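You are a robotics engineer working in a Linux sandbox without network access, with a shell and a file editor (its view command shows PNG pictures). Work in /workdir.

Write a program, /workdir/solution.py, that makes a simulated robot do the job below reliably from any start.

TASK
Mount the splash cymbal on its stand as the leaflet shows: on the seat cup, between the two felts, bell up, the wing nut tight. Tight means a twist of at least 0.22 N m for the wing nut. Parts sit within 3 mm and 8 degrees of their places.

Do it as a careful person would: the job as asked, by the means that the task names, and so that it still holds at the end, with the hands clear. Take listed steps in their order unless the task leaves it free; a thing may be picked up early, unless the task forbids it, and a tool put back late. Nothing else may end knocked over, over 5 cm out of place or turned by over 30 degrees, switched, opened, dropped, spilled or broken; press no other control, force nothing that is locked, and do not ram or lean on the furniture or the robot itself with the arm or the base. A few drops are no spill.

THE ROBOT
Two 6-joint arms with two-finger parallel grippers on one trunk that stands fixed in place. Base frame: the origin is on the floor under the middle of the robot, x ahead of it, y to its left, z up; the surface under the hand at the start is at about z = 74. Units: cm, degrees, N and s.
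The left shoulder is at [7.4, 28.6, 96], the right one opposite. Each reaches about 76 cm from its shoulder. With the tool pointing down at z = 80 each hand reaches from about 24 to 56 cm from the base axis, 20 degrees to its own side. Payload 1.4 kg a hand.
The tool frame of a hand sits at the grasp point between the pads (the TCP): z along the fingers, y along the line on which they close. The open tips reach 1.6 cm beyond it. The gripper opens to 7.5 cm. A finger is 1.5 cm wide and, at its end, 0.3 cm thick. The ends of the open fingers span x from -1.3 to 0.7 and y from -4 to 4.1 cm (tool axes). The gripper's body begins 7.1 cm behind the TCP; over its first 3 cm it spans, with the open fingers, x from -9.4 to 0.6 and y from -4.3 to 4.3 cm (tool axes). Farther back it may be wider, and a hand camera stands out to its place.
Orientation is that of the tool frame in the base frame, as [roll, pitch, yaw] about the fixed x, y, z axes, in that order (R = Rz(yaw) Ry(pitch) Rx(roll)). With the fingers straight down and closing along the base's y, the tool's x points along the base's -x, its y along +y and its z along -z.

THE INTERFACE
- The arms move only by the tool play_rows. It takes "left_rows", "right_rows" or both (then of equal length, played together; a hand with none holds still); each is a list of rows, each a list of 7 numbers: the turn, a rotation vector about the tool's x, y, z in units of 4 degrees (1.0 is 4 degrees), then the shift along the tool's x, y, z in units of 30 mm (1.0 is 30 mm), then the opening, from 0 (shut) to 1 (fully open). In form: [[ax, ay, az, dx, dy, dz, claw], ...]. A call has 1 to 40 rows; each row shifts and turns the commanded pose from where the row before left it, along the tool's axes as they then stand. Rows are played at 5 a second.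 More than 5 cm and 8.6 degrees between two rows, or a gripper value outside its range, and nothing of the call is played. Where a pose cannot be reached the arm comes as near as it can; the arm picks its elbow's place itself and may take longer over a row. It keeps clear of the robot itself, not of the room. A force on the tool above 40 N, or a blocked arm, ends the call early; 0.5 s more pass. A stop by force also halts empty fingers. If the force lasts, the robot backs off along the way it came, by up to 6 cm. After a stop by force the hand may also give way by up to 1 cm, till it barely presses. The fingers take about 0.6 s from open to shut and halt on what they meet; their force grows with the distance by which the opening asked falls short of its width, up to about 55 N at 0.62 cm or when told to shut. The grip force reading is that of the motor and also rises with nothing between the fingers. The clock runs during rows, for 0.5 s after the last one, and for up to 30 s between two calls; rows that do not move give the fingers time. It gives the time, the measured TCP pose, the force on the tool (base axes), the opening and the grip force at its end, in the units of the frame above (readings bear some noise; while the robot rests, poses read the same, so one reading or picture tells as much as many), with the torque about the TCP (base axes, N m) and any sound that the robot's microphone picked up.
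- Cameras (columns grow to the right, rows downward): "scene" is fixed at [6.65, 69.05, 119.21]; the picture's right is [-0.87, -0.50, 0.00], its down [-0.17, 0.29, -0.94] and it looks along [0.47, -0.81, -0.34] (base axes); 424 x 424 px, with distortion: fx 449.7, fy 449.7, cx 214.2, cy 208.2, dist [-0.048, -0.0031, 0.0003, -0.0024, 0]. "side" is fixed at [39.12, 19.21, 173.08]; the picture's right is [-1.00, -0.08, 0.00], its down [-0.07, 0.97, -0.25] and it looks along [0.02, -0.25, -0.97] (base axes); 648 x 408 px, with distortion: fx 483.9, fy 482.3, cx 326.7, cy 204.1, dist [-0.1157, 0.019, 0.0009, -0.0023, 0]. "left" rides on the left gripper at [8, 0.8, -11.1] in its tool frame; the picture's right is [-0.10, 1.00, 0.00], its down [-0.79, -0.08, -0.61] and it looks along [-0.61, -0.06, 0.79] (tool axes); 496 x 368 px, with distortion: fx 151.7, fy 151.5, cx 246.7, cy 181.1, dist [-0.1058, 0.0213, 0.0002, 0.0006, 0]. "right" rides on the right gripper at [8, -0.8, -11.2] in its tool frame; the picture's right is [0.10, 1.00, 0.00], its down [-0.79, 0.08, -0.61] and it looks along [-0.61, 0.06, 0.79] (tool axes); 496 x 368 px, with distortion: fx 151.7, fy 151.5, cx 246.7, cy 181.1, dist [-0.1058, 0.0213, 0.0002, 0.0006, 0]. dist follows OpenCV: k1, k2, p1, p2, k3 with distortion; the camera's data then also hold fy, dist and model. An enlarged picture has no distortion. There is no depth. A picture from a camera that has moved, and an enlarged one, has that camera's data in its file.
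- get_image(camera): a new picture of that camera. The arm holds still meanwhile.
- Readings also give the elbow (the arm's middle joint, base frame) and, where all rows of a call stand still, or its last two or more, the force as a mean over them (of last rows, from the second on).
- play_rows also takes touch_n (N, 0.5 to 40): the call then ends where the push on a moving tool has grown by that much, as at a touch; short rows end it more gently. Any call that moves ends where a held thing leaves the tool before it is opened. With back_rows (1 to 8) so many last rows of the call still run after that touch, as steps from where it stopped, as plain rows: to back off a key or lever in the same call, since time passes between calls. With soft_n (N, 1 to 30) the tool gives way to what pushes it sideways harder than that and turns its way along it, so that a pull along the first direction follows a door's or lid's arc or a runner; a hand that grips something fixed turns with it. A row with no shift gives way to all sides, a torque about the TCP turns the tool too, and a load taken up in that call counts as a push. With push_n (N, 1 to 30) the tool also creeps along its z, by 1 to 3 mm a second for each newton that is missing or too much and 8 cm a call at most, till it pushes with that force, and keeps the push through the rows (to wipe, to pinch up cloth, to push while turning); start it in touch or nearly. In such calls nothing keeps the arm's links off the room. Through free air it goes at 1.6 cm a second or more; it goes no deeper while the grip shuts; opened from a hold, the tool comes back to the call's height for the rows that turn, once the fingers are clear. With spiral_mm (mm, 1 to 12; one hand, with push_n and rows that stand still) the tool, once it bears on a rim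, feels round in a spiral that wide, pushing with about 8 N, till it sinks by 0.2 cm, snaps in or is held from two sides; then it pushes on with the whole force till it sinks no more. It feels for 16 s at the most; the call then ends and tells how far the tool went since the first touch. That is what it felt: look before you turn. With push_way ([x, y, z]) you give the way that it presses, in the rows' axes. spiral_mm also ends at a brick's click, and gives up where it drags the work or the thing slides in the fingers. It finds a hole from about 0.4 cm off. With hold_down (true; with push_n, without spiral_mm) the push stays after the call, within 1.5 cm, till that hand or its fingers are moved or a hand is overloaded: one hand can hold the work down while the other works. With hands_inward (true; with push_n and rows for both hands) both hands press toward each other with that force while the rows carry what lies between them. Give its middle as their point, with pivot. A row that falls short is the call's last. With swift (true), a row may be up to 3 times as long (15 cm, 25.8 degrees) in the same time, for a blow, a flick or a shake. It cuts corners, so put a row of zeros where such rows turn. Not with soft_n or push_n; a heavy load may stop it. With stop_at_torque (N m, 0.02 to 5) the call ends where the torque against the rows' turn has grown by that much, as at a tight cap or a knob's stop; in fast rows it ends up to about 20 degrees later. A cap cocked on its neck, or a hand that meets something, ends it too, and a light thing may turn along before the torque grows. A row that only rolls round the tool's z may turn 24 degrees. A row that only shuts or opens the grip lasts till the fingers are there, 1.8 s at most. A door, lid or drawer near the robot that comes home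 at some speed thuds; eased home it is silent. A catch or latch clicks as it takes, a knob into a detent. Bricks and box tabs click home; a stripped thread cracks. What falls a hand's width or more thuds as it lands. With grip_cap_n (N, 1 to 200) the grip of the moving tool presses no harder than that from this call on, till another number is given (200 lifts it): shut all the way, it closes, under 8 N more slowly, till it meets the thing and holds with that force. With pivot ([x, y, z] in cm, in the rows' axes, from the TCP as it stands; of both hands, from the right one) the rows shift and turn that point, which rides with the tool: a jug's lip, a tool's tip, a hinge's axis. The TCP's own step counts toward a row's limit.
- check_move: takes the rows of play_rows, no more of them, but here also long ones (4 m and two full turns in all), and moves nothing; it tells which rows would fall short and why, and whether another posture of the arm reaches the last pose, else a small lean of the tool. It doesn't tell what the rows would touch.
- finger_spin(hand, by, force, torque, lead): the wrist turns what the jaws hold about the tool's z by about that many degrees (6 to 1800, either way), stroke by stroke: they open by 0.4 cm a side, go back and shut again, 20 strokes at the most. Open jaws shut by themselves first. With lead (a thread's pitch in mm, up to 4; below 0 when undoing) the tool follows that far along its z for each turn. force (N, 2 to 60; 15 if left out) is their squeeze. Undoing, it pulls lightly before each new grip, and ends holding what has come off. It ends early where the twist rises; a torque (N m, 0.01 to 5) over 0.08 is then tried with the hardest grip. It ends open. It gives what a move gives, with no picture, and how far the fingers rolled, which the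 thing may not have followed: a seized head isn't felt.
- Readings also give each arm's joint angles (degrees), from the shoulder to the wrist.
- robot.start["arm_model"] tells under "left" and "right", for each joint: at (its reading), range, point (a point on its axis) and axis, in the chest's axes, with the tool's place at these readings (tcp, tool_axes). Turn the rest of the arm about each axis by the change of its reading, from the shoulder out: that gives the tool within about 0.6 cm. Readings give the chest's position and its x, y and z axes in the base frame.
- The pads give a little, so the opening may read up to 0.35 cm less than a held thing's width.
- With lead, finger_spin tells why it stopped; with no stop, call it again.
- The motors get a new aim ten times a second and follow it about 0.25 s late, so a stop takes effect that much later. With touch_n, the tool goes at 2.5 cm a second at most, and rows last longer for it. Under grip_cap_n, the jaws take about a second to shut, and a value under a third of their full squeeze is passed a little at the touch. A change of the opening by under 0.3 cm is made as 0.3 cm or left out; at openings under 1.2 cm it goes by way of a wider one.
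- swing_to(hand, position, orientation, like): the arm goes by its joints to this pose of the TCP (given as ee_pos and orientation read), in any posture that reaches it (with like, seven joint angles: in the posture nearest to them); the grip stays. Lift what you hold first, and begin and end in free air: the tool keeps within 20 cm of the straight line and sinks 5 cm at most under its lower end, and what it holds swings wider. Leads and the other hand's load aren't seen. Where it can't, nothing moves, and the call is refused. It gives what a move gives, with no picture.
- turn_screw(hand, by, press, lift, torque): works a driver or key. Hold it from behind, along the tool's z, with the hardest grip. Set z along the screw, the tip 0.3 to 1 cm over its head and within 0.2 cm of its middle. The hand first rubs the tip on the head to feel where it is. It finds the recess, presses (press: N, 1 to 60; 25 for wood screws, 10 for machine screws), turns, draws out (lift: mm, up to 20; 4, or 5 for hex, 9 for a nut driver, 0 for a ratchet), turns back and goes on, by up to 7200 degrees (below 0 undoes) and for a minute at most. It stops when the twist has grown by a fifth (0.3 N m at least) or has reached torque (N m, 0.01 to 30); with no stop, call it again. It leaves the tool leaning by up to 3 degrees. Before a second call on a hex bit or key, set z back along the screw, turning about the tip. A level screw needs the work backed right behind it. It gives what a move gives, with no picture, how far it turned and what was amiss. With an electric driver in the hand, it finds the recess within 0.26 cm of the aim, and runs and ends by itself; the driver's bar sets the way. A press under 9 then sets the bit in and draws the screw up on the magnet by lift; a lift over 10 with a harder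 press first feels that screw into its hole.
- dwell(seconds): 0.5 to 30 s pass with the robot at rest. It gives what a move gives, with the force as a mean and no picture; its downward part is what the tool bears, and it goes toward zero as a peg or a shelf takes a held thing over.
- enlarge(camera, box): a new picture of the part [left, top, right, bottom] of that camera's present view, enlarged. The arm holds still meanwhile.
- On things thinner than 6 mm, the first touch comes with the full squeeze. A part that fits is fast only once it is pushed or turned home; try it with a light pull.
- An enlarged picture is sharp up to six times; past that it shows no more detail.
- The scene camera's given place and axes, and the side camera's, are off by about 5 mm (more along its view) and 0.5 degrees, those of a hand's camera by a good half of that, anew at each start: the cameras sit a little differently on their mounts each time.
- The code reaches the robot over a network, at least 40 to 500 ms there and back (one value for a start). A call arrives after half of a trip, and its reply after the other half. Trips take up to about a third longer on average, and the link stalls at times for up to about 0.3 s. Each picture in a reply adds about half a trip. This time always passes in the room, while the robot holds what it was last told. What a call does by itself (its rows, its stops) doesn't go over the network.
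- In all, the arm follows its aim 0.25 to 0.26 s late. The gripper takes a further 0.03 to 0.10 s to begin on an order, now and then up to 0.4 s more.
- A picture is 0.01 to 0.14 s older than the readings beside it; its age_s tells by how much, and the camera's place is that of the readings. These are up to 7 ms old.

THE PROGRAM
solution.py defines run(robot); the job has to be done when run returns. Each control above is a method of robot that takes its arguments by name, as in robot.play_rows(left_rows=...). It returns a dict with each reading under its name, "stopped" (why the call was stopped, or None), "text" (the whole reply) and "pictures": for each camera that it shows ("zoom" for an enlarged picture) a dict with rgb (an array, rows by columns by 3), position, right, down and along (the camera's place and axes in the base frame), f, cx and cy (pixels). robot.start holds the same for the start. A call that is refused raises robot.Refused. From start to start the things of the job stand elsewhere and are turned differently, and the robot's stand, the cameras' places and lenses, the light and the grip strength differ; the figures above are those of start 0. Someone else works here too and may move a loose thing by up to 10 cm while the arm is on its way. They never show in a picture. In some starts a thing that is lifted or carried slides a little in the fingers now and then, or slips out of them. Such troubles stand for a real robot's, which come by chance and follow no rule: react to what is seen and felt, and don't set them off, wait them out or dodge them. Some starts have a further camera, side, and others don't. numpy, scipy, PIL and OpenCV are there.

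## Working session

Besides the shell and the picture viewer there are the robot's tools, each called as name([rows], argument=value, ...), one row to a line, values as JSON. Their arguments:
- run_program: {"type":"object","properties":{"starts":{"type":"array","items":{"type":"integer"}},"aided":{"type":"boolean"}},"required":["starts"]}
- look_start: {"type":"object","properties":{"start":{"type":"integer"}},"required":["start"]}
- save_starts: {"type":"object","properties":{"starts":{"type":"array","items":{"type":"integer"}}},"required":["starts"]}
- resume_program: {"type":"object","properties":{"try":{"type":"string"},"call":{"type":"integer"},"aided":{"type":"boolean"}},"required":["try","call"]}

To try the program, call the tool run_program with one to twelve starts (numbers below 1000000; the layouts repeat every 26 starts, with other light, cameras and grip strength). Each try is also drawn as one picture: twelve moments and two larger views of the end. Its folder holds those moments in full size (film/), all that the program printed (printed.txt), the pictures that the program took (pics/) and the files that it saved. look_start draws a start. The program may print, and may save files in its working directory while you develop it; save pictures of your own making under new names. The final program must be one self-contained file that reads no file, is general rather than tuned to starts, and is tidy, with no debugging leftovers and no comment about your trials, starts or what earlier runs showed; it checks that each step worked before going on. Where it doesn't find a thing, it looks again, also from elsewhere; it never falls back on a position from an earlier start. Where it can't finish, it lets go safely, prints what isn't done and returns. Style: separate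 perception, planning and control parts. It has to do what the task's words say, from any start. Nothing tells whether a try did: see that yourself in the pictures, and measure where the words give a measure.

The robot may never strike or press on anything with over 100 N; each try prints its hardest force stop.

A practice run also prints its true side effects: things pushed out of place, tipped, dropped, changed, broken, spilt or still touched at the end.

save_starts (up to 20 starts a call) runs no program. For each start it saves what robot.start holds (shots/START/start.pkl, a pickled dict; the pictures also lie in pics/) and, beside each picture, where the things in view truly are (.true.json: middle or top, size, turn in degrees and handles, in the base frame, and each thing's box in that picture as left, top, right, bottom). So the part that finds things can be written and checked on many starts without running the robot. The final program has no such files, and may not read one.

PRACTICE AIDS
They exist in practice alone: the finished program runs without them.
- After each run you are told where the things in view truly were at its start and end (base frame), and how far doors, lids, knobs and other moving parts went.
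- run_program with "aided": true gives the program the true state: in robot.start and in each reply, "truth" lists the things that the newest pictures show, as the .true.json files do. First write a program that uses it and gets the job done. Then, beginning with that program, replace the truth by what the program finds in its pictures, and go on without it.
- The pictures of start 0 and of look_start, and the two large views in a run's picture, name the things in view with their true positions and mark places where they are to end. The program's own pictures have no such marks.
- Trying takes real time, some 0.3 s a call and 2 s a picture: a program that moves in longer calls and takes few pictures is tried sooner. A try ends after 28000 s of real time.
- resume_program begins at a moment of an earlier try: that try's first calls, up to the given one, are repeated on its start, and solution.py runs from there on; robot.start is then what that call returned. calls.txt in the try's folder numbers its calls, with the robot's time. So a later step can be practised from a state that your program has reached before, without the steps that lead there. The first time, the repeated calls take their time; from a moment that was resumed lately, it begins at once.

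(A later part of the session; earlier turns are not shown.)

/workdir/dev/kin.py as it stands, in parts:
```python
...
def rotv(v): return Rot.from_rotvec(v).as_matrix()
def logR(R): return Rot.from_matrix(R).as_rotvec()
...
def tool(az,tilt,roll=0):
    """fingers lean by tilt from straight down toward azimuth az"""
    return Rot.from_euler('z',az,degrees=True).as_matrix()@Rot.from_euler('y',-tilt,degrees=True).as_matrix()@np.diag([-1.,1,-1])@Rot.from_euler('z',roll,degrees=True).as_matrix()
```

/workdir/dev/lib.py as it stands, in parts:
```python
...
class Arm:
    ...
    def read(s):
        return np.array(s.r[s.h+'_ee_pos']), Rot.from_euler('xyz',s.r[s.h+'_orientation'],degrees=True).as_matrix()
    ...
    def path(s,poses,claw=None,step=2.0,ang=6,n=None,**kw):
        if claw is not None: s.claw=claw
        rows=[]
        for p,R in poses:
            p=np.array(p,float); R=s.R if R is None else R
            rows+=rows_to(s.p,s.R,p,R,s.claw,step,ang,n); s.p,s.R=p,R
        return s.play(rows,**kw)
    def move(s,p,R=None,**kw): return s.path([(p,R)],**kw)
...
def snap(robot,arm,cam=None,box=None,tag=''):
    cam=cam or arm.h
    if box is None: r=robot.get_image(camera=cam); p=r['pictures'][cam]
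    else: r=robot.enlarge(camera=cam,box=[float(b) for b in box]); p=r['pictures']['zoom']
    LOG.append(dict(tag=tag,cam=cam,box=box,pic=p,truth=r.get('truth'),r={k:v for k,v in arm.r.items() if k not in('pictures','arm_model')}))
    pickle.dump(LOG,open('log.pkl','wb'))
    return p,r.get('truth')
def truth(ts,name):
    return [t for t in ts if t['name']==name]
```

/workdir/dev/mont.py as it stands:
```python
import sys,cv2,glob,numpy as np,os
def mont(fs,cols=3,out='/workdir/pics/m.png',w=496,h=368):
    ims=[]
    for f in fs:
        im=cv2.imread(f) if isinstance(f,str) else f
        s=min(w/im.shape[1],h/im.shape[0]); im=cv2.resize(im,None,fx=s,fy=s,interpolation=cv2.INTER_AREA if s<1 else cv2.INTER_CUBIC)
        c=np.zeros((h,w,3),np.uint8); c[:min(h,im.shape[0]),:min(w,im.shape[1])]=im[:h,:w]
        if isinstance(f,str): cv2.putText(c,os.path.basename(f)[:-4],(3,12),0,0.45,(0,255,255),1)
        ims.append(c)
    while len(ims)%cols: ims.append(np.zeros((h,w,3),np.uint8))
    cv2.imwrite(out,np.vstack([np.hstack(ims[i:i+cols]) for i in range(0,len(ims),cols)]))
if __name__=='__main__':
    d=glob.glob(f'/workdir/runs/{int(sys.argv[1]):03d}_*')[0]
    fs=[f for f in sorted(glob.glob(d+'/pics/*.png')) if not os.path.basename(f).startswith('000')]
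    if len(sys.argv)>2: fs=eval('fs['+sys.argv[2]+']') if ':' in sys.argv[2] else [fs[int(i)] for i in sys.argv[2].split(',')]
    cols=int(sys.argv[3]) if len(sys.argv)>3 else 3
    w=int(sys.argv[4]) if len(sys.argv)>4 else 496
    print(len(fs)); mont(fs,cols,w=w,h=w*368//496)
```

View /workdir/pics/m.png

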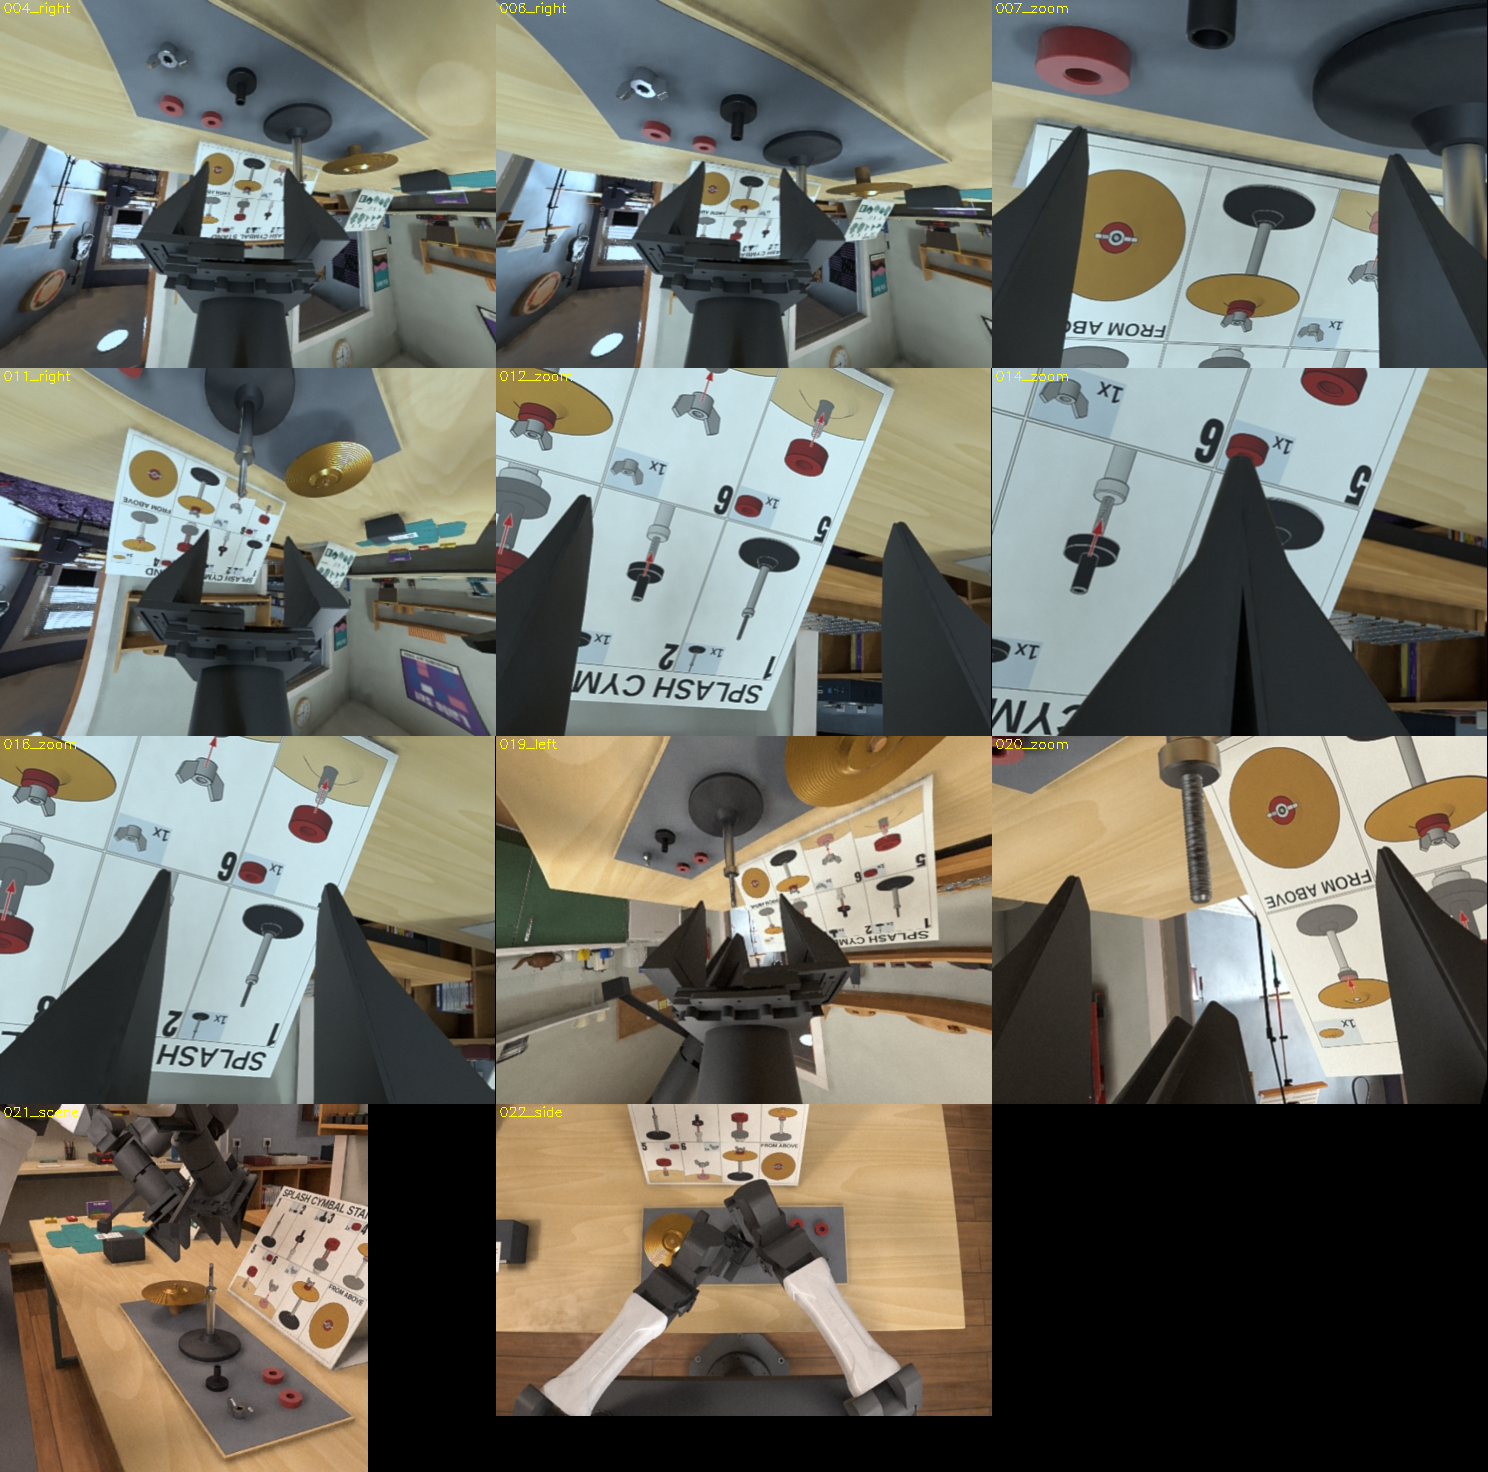

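```bash
cd /workdir; cat > dev/vis.py <<'EOF'
import numpy as np, cv2
from kin import rotv, logR
class View:
    def __init__(s,p):
        s.rgb=np.asarray(p['rgb']).astype(np.float32)
        s.c=np.array(p['position'],float)
        U,_,Vt=np.linalg.svd(np.array([p['right'],p['down'],p['along']],float).T); s.R=U@Vt
        s.f=np.array([p['f'],p.get('fy',p['f'])]); s.pp=np.array([p['cx'],p['cy']]); s.k=np.array(p.get('dist',[0]*5),float)
        s.h,s.w=s.rgb.shape[:2]
    def project(s,X,c=None,R=None):
        c=s.c if c is None else c; R=s.R if R is None else R
        P=(X-c)@R; z=np.maximum(P[...,2],1e-3); x=P[...,0]/z; y=P[...,1]/z
        r2=np.minimum(x*x+y*y,25); k=s.k; g=1+k[0]*r2+k[1]*r2*r2
        return np.stack([x*g+2*k[2]*x*y+k[3]*(r2+2*x*x),y*g+k[2]*(r2+2*y*y)+2*k[3]*x*y],-1)*s.f+s.pp
    def rays(s,uv):
        K=np.array([[s.f[0],0,s.pp[0]],[0,s.f[1],s.pp[1]],[0,0,1]])
        n=cv2.undistortPointsIter(np.asarray(uv,float).reshape(-1,1,2),K,s.k,None,None,(3,50,1e-8)).reshape(-1,2)
        d=np.c_[n,np.ones(len(n))]@s.R.T
        return d/np.linalg.norm(d,axis=1)[:,None]
    def on_plane(s,uv,z):
        d=s.rays(uv); return s.c+d*((z-s.c[2])/d[:,2])[:,None]
def draw(v,X,scale=1,im=None,col=(0,255,0)):
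    if im is None: im=cv2.resize(v.rgb[...,::-1].astype(np.uint8),None,fx=scale,fy=scale,interpolation=cv2.INTER_CUBIC)
    for u in (v.project(X) if X.shape[1]==3 else X):
        if abs(u).max()<3000: cv2.circle(im,(int(((u[0]+.5)*scale-.5)*16),int(((u[1]+.5)*scale-.5)*16)),10,col,-1,cv2.LINE_AA,4)
    return im
EOF
cd dev; python3 -c "
from vis import *; import pickle
from mont import mont
log=pickle.load(open('../runs/004_start1/log.pkl','rb'))
S=np.array([50,-3,74.9])
t=np.linspace(-1,1,40)[:,None]
B=np.vstack([S+[11,0,0]+t*[0,28,0],S+[-11,0,0]+t*[0,28,0],S+[0,28,0]+t*[11,0,0],S+[0,-28,0]+t*[11,0,0],S+(t+1)/2*[0,0,16.9],S+6*np.c_[np.cos(t*np.pi),np.sin(t*np.pi),0*t]])
ims=[draw(View(log[i]['pic']),B,2) for i in (0,3,7,10)]
mont(ims,2,w=992,h=736)
"
```

```text
(no output)
```

View /workdir/pics/m.png

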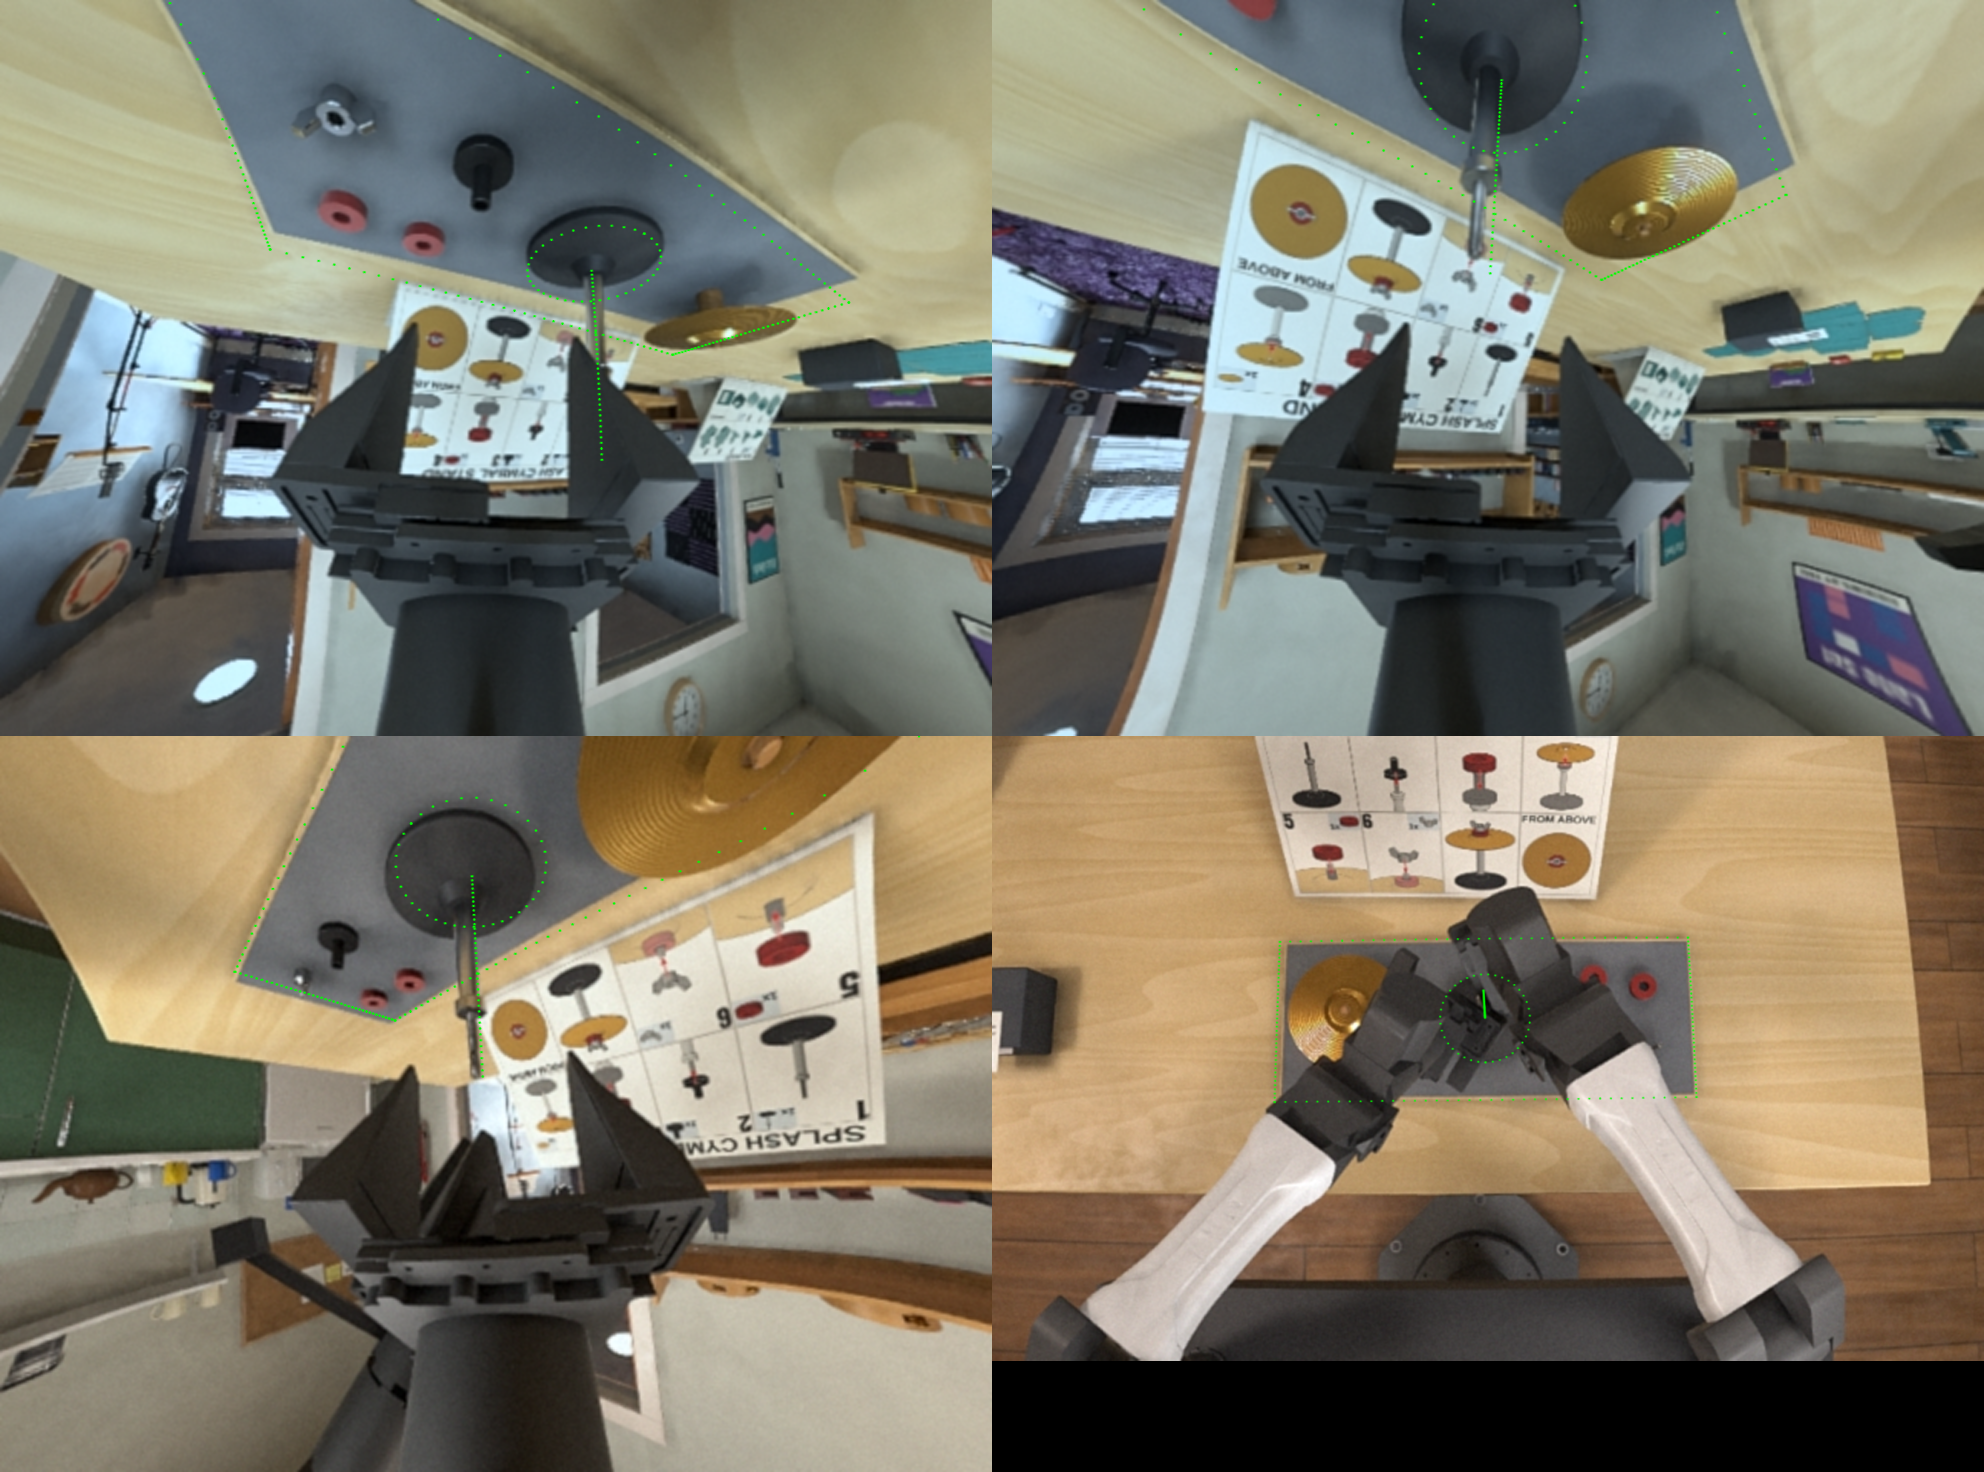

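```bash
cd /workdir; cat > dev/reg0.py <<'EOF'
from vis import *
def yellow(rgb):
    return np.log((rgb[...,0]+rgb[...,1])/2+12)-np.log(rgb[...,2]+12)
def board_pts(S,hx=10.7,hy=27.7):
    ty=np.linspace(-1,1,114)[1:-1,None];tx=np.linspace(-1,1,46)[1:-1,None]
    X=[];T=[];O=[]
    for s in(1,-1):
        X+=[S+[s*hx,0,0]+ty*[0,hy,0],S+[0,s*hy,0]+tx*[hx,0,0]]
        T+=[0*ty+[0,1,0],0*tx+[1,0,0]];O+=[0*ty+[s,0,0],0*tx+[0,s,0]]
    return np.vstack(X),np.vstack(T),np.vstack(O)
def sample(F,uv):
    return cv2.remap(F,uv[...,0].astype(np.float32),uv[...,1].astype(np.float32),cv2.INTER_LINEAR,borderMode=cv2.BORDER_REPLICATE)
def register(v,S,hx=10.7,hy=27.7,free=False):
    F=cv2.GaussianBlur(yellow(v.rgb),(0,0),0.6)
    th=np.zeros(8); sig=np.array([2,2,2,.1,.1,.1,1 if free else 1e-5,1 if free else 1e-5])
    def pr(th,d=None):
        X,T,O=board_pts(S,hx+th[6],hy+th[7])
        if d=='t': X=X+.05*T
        if d=='o': X=X+.05*O
        return v.project(X,v.c+th[:3],rotv(th[3:6])@v.R)
    for L in (22,22,14,8,5,3,2,2):
        u=pr(th);t=pr(th,'t')-u;o=pr(th,'o')-u
        n=np.c_[t[:,1],-t[:,0]];n/=np.linalg.norm(n,axis=1)[:,None]+1e-9;n*=np.sign((n*o).sum(1))[:,None]
        ok=(u>2).all(1)&(u[:,0]<v.w-3)&(u[:,1]<v.h-3)
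        s=np.arange(-L-1,L+1.01,.25)
        P=sample(F,u[:,None]+s[None,:,None]*n[:,None]); G=(P[:,8:]-P[:,:-8]); s=s[4:-4]
        k=(G*np.exp(-.5*(s/L)**2)).argmax(1); i=np.arange(len(k)); g=G[i,k]
        kk=np.clip(k[:,None]+np.arange(-5,6),0,len(s)-1); W=np.maximum(G[i[:,None],kk]-.5*g[:,None],0)
        d=(W*s[kk]).sum(1)/(W.sum(1)+1e-9)
        ok&=g>.12
        Jm=np.stack([((pr(th+e*1e-4)-u)*n).sum(1)/1e-4 for e in np.eye(8)],1)
        dt=np.zeros(8)
        for it in range(12):
            r=d-Jm@dt; sc=max(L/6,.3)*max(1,3-it/3); w=ok/(1+(r/sc)**2)**2/.5**2
            dt=np.linalg.solve(Jm.T@(w[:,None]*Jm)+np.diag(sig**-2.),Jm.T@(w*d)-th*sig**-2.)
        th=th+dt
    inl=ok&(abs(r)<1)
    return th,inl.sum(),ok.sum(),r[inl].std()
def fixed(v,th):
    v.c=v.c+th[:3]; v.R=rotv(th[3:6])@v.R; return v
EOF
cd dev; python3 -c "
from reg0 import *; import pickle,json
np.set_printoptions(precision=2,suppress=True)
log=pickle.load(open('../runs/004_start1/log.pkl','rb'))
S=np.array([50,-3,74.9])
for i in (0,1,3,7,9,10):
    th,a,b,c=register(View(log[i]['pic']),S); print(log[i]['tag'],th[:3],np.degrees(th[3:6]),a,b,c)
for s in range(13):
    st=pickle.load(open(f'../shots/{s}/start.pkl','rb'))
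    S=np.array([t for t in json.load(open(f'../shots/{s}/pics/000_side.true.json'))['things'] if t['name']=='cymbal stand'][0]['centre']);S[2]=74.9
    o=''
    for c in ('side','left','right'):
        th,a,b,cc=register(View(st['pictures'][c]),S); o+=f' | {th[:3]} {np.degrees(th[3:6])} {a}/{b} {cc:.2f}'
    print(s,o)
"
```

```text
overcup [-1.03  0.47 -0.29] [ 2.09 -4.55 -1.59] 244 255 0.13412672009635782
overcup2 [-0.99  0.61 -0.28] [ 2.01 -4.47 -1.31] 260 260 0.12144783066245327
rod [0.61 0.59 1.16] [ 4.12 -0.02 -0.64] 80 83 0.20822371135368106
lview [-0.06  1.38  0.54] [ 1.32 -0.79 -0.61] 179 179 0.1146296897254878
 [-0.1  -0.68 -0.57] [ 0.05 -0.32 -0.08] 271 275 0.22083524542041005
 [-2.4  -1.24  0.91] [ 0.85 -1.21  0.15] 212 213 0.2098612174159025
0  | [ 0.14 -3.52  2.37] [ 2.23  0.16 -0.25] 251/254 0.26 | [-0.5  -0.34  0.17] [-0.22  0.2   2.63] 222/222 0.21 | [-0.86  0.31 -0.37] [-0.59 -2.73  0.69] 206/206 0.19
1  | [-2.51 -2.32  0.83] [ 1.39 -1.27  0.37] 268/269 0.21 | [-0.43 -0.66  0.19] [ 1.94 -1.4  -0.9 ] 208/209 0.21 | [-1.67  0.23 -0.98] [-0.02 -5.51 -1.46] 227/236 0.14
2  | [ 0.16 -0.71  1.11] [0.69 0.17 0.09] 245/246 0.21 | [ 0.32 -0.41  0.89] [4.7  1.36 1.27] 199/200 0.16 | [-8.23 -3.57  0.39] [ 2.86 -6.87  1.96] 162/167 0.22
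3  | [-1.08 -2.84  1.99] [1.08 0.03 0.1 ] 241/246 0.29 | [0.03 0.72 0.43] [ 1.18  0.2  -2.87] 222/223 0.26 | [-0.62 -1.02 -0.8 ] [ 2.66  0.02 -4.33] 232/245 0.27
4  | [-0.34 -1.28  0.45] [ 0.43 -0.03 -0.6 ] 184/187 0.21 | [0.22 0.12 0.67] [ 1.96  2.44 -0.26] 204/205 0.16 | [-1.81 -0.42 -1.2 ] [ 2.03 -6.79  1.18] 244/256 0.22
5  | [-0.09 -0.51  1.31] [ 0.06  0.07 -0.23] 201/227 0.32 | [-0.54 -0.38  0.45] [0.66 0.45 2.95] 228/241 0.34 | [ 1.8  -0.66  2.08] [1.03 4.53 0.76] 226/244 0.26
6  | [-1.75 -2.17  1.3 ] [ 0.65 -0.35  0.08] 212/231 0.25 | [-0.58  0.16  0.36] [ 0.57 -0.54 -1.12] 235/239 0.25 | [ 1.29 -0.09  2.44] [-1.68  4.79 -1.13] 229/242 0.18
7  | [-1.28  0.22  1.12] [-0.24 -1.25 -0.23] 300/304 0.20 | [-1.36 -0.33 -0.18] [ 1.26 -2.93  0.5 ] 225/227 0.26 | [-0.28 -0.44 -0.73] [-1.4  -0.96  1.37] 222/225 0.17
8  | [-0.59 -0.89  1.88] [ 0.26 -0.83  0.03] 278/280 0.23 | [-0.86 -0.44  0.38] [ 1.65 -1.34 -1.52] 215/215 0.16 | [-0.28 -1.03 -0.73] [ 0.3  -0.55  3.31] 224/228 0.16
9  | [-2.45 -1.51  1.28] [ 1.12 -1.3   0.18] 292/292 0.14 | [-1.45 -1.02 -0.01] [ 0.43 -3.43 -1.35] 208/208 0.15 | [-0.63  0.47 -0.38] [ 0.01 -1.5  -3.29] 217/227 0.23
10  | [-4.17  1.88 -0.4 ] [-0.58 -1.86  0.  ] 241/241 0.22 | [-0.62 -0.3   0.42] [ 0.98 -0.78  2.45] 217/218 0.21 | [-1.13  0.11  0.33] [-0.68 -1.52  1.05] 223/225 0.16
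11  | [-1.73 -2.    1.25] [ 1.4  -0.67  0.03] 266/269 0.17 | [-0.58 -0.57 -0.1 ] [ 1.31 -2.13 -0.08] 202/205 0.15 | [-0.27 -0.74  0.48] [0.66 0.45 0.55] 131/131 0.14
12  | [ 2.19 -1.42  2.05] [1.14 1.05 0.07] 252/252 0.20 | [-0.31 -0.13  0.37] [0.56 0.15 1.46] 216/216 0.17 | [ 1.68 -0.86  2.97] [-0.98  5.27  3.13] 217/227 0.21
```

```bash
cd /workdir; cat >> dev/lib.py <<'EOF'
from reg0 import *
def locate(robot,arm,S,tag='loc',quiet=False):
    """true tool pose (nominal mount) from the board"""
    p,tr=snap(robot,arm,tag=tag); v=View(p); c0,R0=v.c.copy(),v.R.copy()
    th,a,b,sd=register(v,np.array([S[0],S[1],74.9])); fixed(v,th)
    pr,Rr=arm.read(); dR=v.R@R0.T
    pt=v.c+dR@(pr-c0)
    arm.dp,arm.dR,arm.view=pt-pr,dR,v
    if not quiet: print('  loc',arm.h,pt,'dp',arm.dp,'dR',np.degrees(logR(dR)),a,b)
    return pt,dR@Rr
def goto(robot,arm,S,p,R,n=2,**kw):
    for i in range(n):
        pt,Rt=locate(robot,arm,S)
        arm.move(arm.p+p-pt,R@Rt.T@arm.R,**kw)
    return locate(robot,arm,S)
def zoom_at(robot,arm,X,half,tag=''):
    u=arm.view.project(np.array(X,float)); w=max(half*151.7/np.linalg.norm(X-arm.view.c),41.4); h=w*368/496
    u=np.clip(u,[w,h],[496-w,368-h])
    return snap(robot,arm,box=[u[0]-w,u[1]-h,u[0]+w,u[1]+h],tag=tag)
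EOF
cat > solution.py <<'EOF'
import sys; sys.path.insert(0,'/workdir/dev')
from lib import *
def run(robot):
    T=robot.start['truth']; S=np.array(truth(T,'cymbal stand')[0]['centre']); top=np.array([S[0],S[1],91.8])
    R=Arm(robot,'right');L=Arm(robot,'left')
    C=np.array(truth(T,'seat cup')[0]['centre']);N=np.array(truth(T,'wing nut')[0]['centre']);Y=np.array(truth(T,'splash cymbal')[0]['centre'])
    Fs=[np.array(t['centre']) for t in truth(T,'cymbal felt')]
    L.move([30,22,98],tool(-20,20))
    for X,az,tag in ((N,25,'nut'),(C,20,'cup'),(Fs[0],10,'felt')):
        for tilt,d in ((10,[-1,0,6]),(40,[-1,-.5,5])):
            p=X+d
            R.move(p+[0,0,3],tool(az,tilt)); goto(robot,R,S,p,tool(az,tilt),1); zoom_at(robot,R,X,3.5,tag)
    R.move(C+[-4,-3,10],tool(30,35)); locate(robot,R,S); zoom_at(robot,R,[S[0],S[1],77],8,'base')
    R.move(top+[-7,-7,-3],tool(40,50)); locate(robot,R,S); zoom_at(robot,R,[S[0],S[1],89],5,'rod'); zoom_at(robot,R,[S[0],S[1],83],14,'stand')
    R.move([38,-25,97],tool(10,20))
    for tilt,d in ((0,[-3,0,12]),(35,[-8,3,5]),(45,[-10,4,1])):
        L.move(Y+d,tool(-20,tilt)); locate(robot,L,S); zoom_at(robot,L,Y,10,'cym'); zoom_at(robot,L,Y+[0,0,.5],3,'cymhole')
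    L.move([40,20,97],tool(-20,35))
    R.move([42,-14,97],tool(0,35),claw=0.0)
    L.move([40,8,100],tool(-80,50)); locate(robot,L,S); zoom_at(robot,L,np.array([41,-14,99.]),8,'finger'); zoom_at(robot,L,np.array([38,-14,104.]),20,'gripper')
    snap(robot,R,cam='scene')
EOF
```

```text
(no output)
```

run_program(starts=[0], aided=true)

```text
start 0: the program ran to its end; ended at 52 s after 58 calls; force stops 0; side effects: none; picture: runs/005_start0/film.png
truly, at the start (base frame, cm): seat cup middle [40.5, -15.5, 76.7], turned -90.0 degrees; cymbal felt middle [50.0, -15.5, 75.5], turned -90.0 degrees; splash cymbal middle [45.0, 15.0, 80.4], turned -90.0 degrees; cymbal felt middle [47.8, -22.2, 75.5], turned -54.0 degrees; wing nut middle [40.0, -24.0, 76.1], turned -65.0 degrees; cymbal stand middle [45.0, -3.0, 83.3], turned -90.0 degrees; grey parts board middle [45.0, -3.0, 77.8], turned -90.0 degrees
truly, at the end (base frame, cm): seat cup middle [40.5, -15.5, 76.7], turned -90.0 degrees; cymbal felt middle [50.0, -15.5, 75.5], turned -90.0 degrees; splash cymbal middle [45.0, 15.0, 80.4], turned -90.0 degrees; cymbal felt middle [47.8, -22.2, 75.5], turned -54.0 degrees; wing nut middle [40.0, -24.0, 76.1], turned -65.0 degrees; cymbal stand middle [45.0, -3.0, 83.3], turned -90.0 degrees; grey parts board middle [45.0, -3.0, 77.8], turned -90.0 degrees; leaflet middle [72.9, 7.7, 87.3], turned -91.0 degrees
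  loc right [ 39.03 -23.78  85.7 ] dp [-0.25  0.2  -0.06] dR [-0.54 -2.74  0.81] 215 224
  loc right [ 38.94 -23.86  82.11] dp [-0.11  0.25  0.04] dR [-0.78 -2.22  0.84] 226 240
  loc right [ 38.97 -24.23  84.22] dp [-0.17  0.17  0.27] dR [-0.79 -2.04  0.43] 275 277
  loc right [ 39.12 -24.39  81.69] dp [-0.1   0.21  0.35] dR [-0.88 -1.98  0.44] 262 263
  loc right [ 39.21 -15.33  86.12] dp [-0.08  0.45  0.24] dR [-1.01 -1.9   0.48] 225 231
  loc right [ 39.67 -14.9   83.13] dp [-0.09  0.59  0.24] dR [-1.01 -1.97  0.82] 223 225
  loc right [ 39.41 -16.04  84.85] dp [-0.1   0.03  0.24] dR [-0.5  -2.3   0.26] 258 261
  loc right [ 39.76 -15.59  82.41] dp [-0.06  0.15  0.33] dR [-0.64 -2.25  0.38] 242 243
  loc right [ 49.03 -14.75  85.04] dp [0.15 0.57 0.24] dR [-0.84 -1.46  0.82] 145 148
  loc right [ 47.36 -14.46  83.66] dp [-1.84  1.48  1.89] dR [ 0.17 -2.78  1.79] 147 152
  loc right [ 49.47 -15.41  83.46] dp [0.48 0.74 0.5 ] dR [-1.8   0.16 -1.56] 134 135
  loc right [ 51.24 -16.47  80.8 ] dp [ 2.51 -0.26 -0.46] dR [-1.92  0.25 -1.94] 104 112
  loc right [ 36.67 -18.47  86.94] dp [-0.21  0.02  0.23] dR [-0.61 -2.38  0.19] 263 276
  loc right [37.96 -5.6  87.94] dp [-0.36  4.48 -1.16] dR [-0.38 -5.78  0.12] 170 186
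  loc left [41.32 15.23 93.46] dp [-0.58 -0.04  0.74] dR [-0.4  -0.43  2.85] 246 248
  loc left [36.05 17.8  85.85] dp [-0.95  0.06  0.45] dR [-1.67 -0.15  1.41] 247 252
  loc left [34.73 19.03 81.85] dp [-0.56  0.21  0.07] dR [-2.23 -0.39  1.3 ] 263 276
  loc left [ 39.51   9.73 100.35] dp [-0.53  1.45  0.48] dR [-1.58  1.63  1.59] 191 191
```

```bash
cd /workdir; python3 - <<'EOF'
import sys; sys.path.insert(0,'dev')
from mont import mont; import glob
fs=sorted(glob.glob('runs/005_start0/pics/*zoom.png')); print(len(fs))
mont(fs[:9]+fs[11:13]+fs[14:15]+fs[15:17]+['runs/005_start0/pics/'+sorted(__import__('os').listdir('runs/005_start0/pics'))[-1]],3)
EOF
```

```text
17
```

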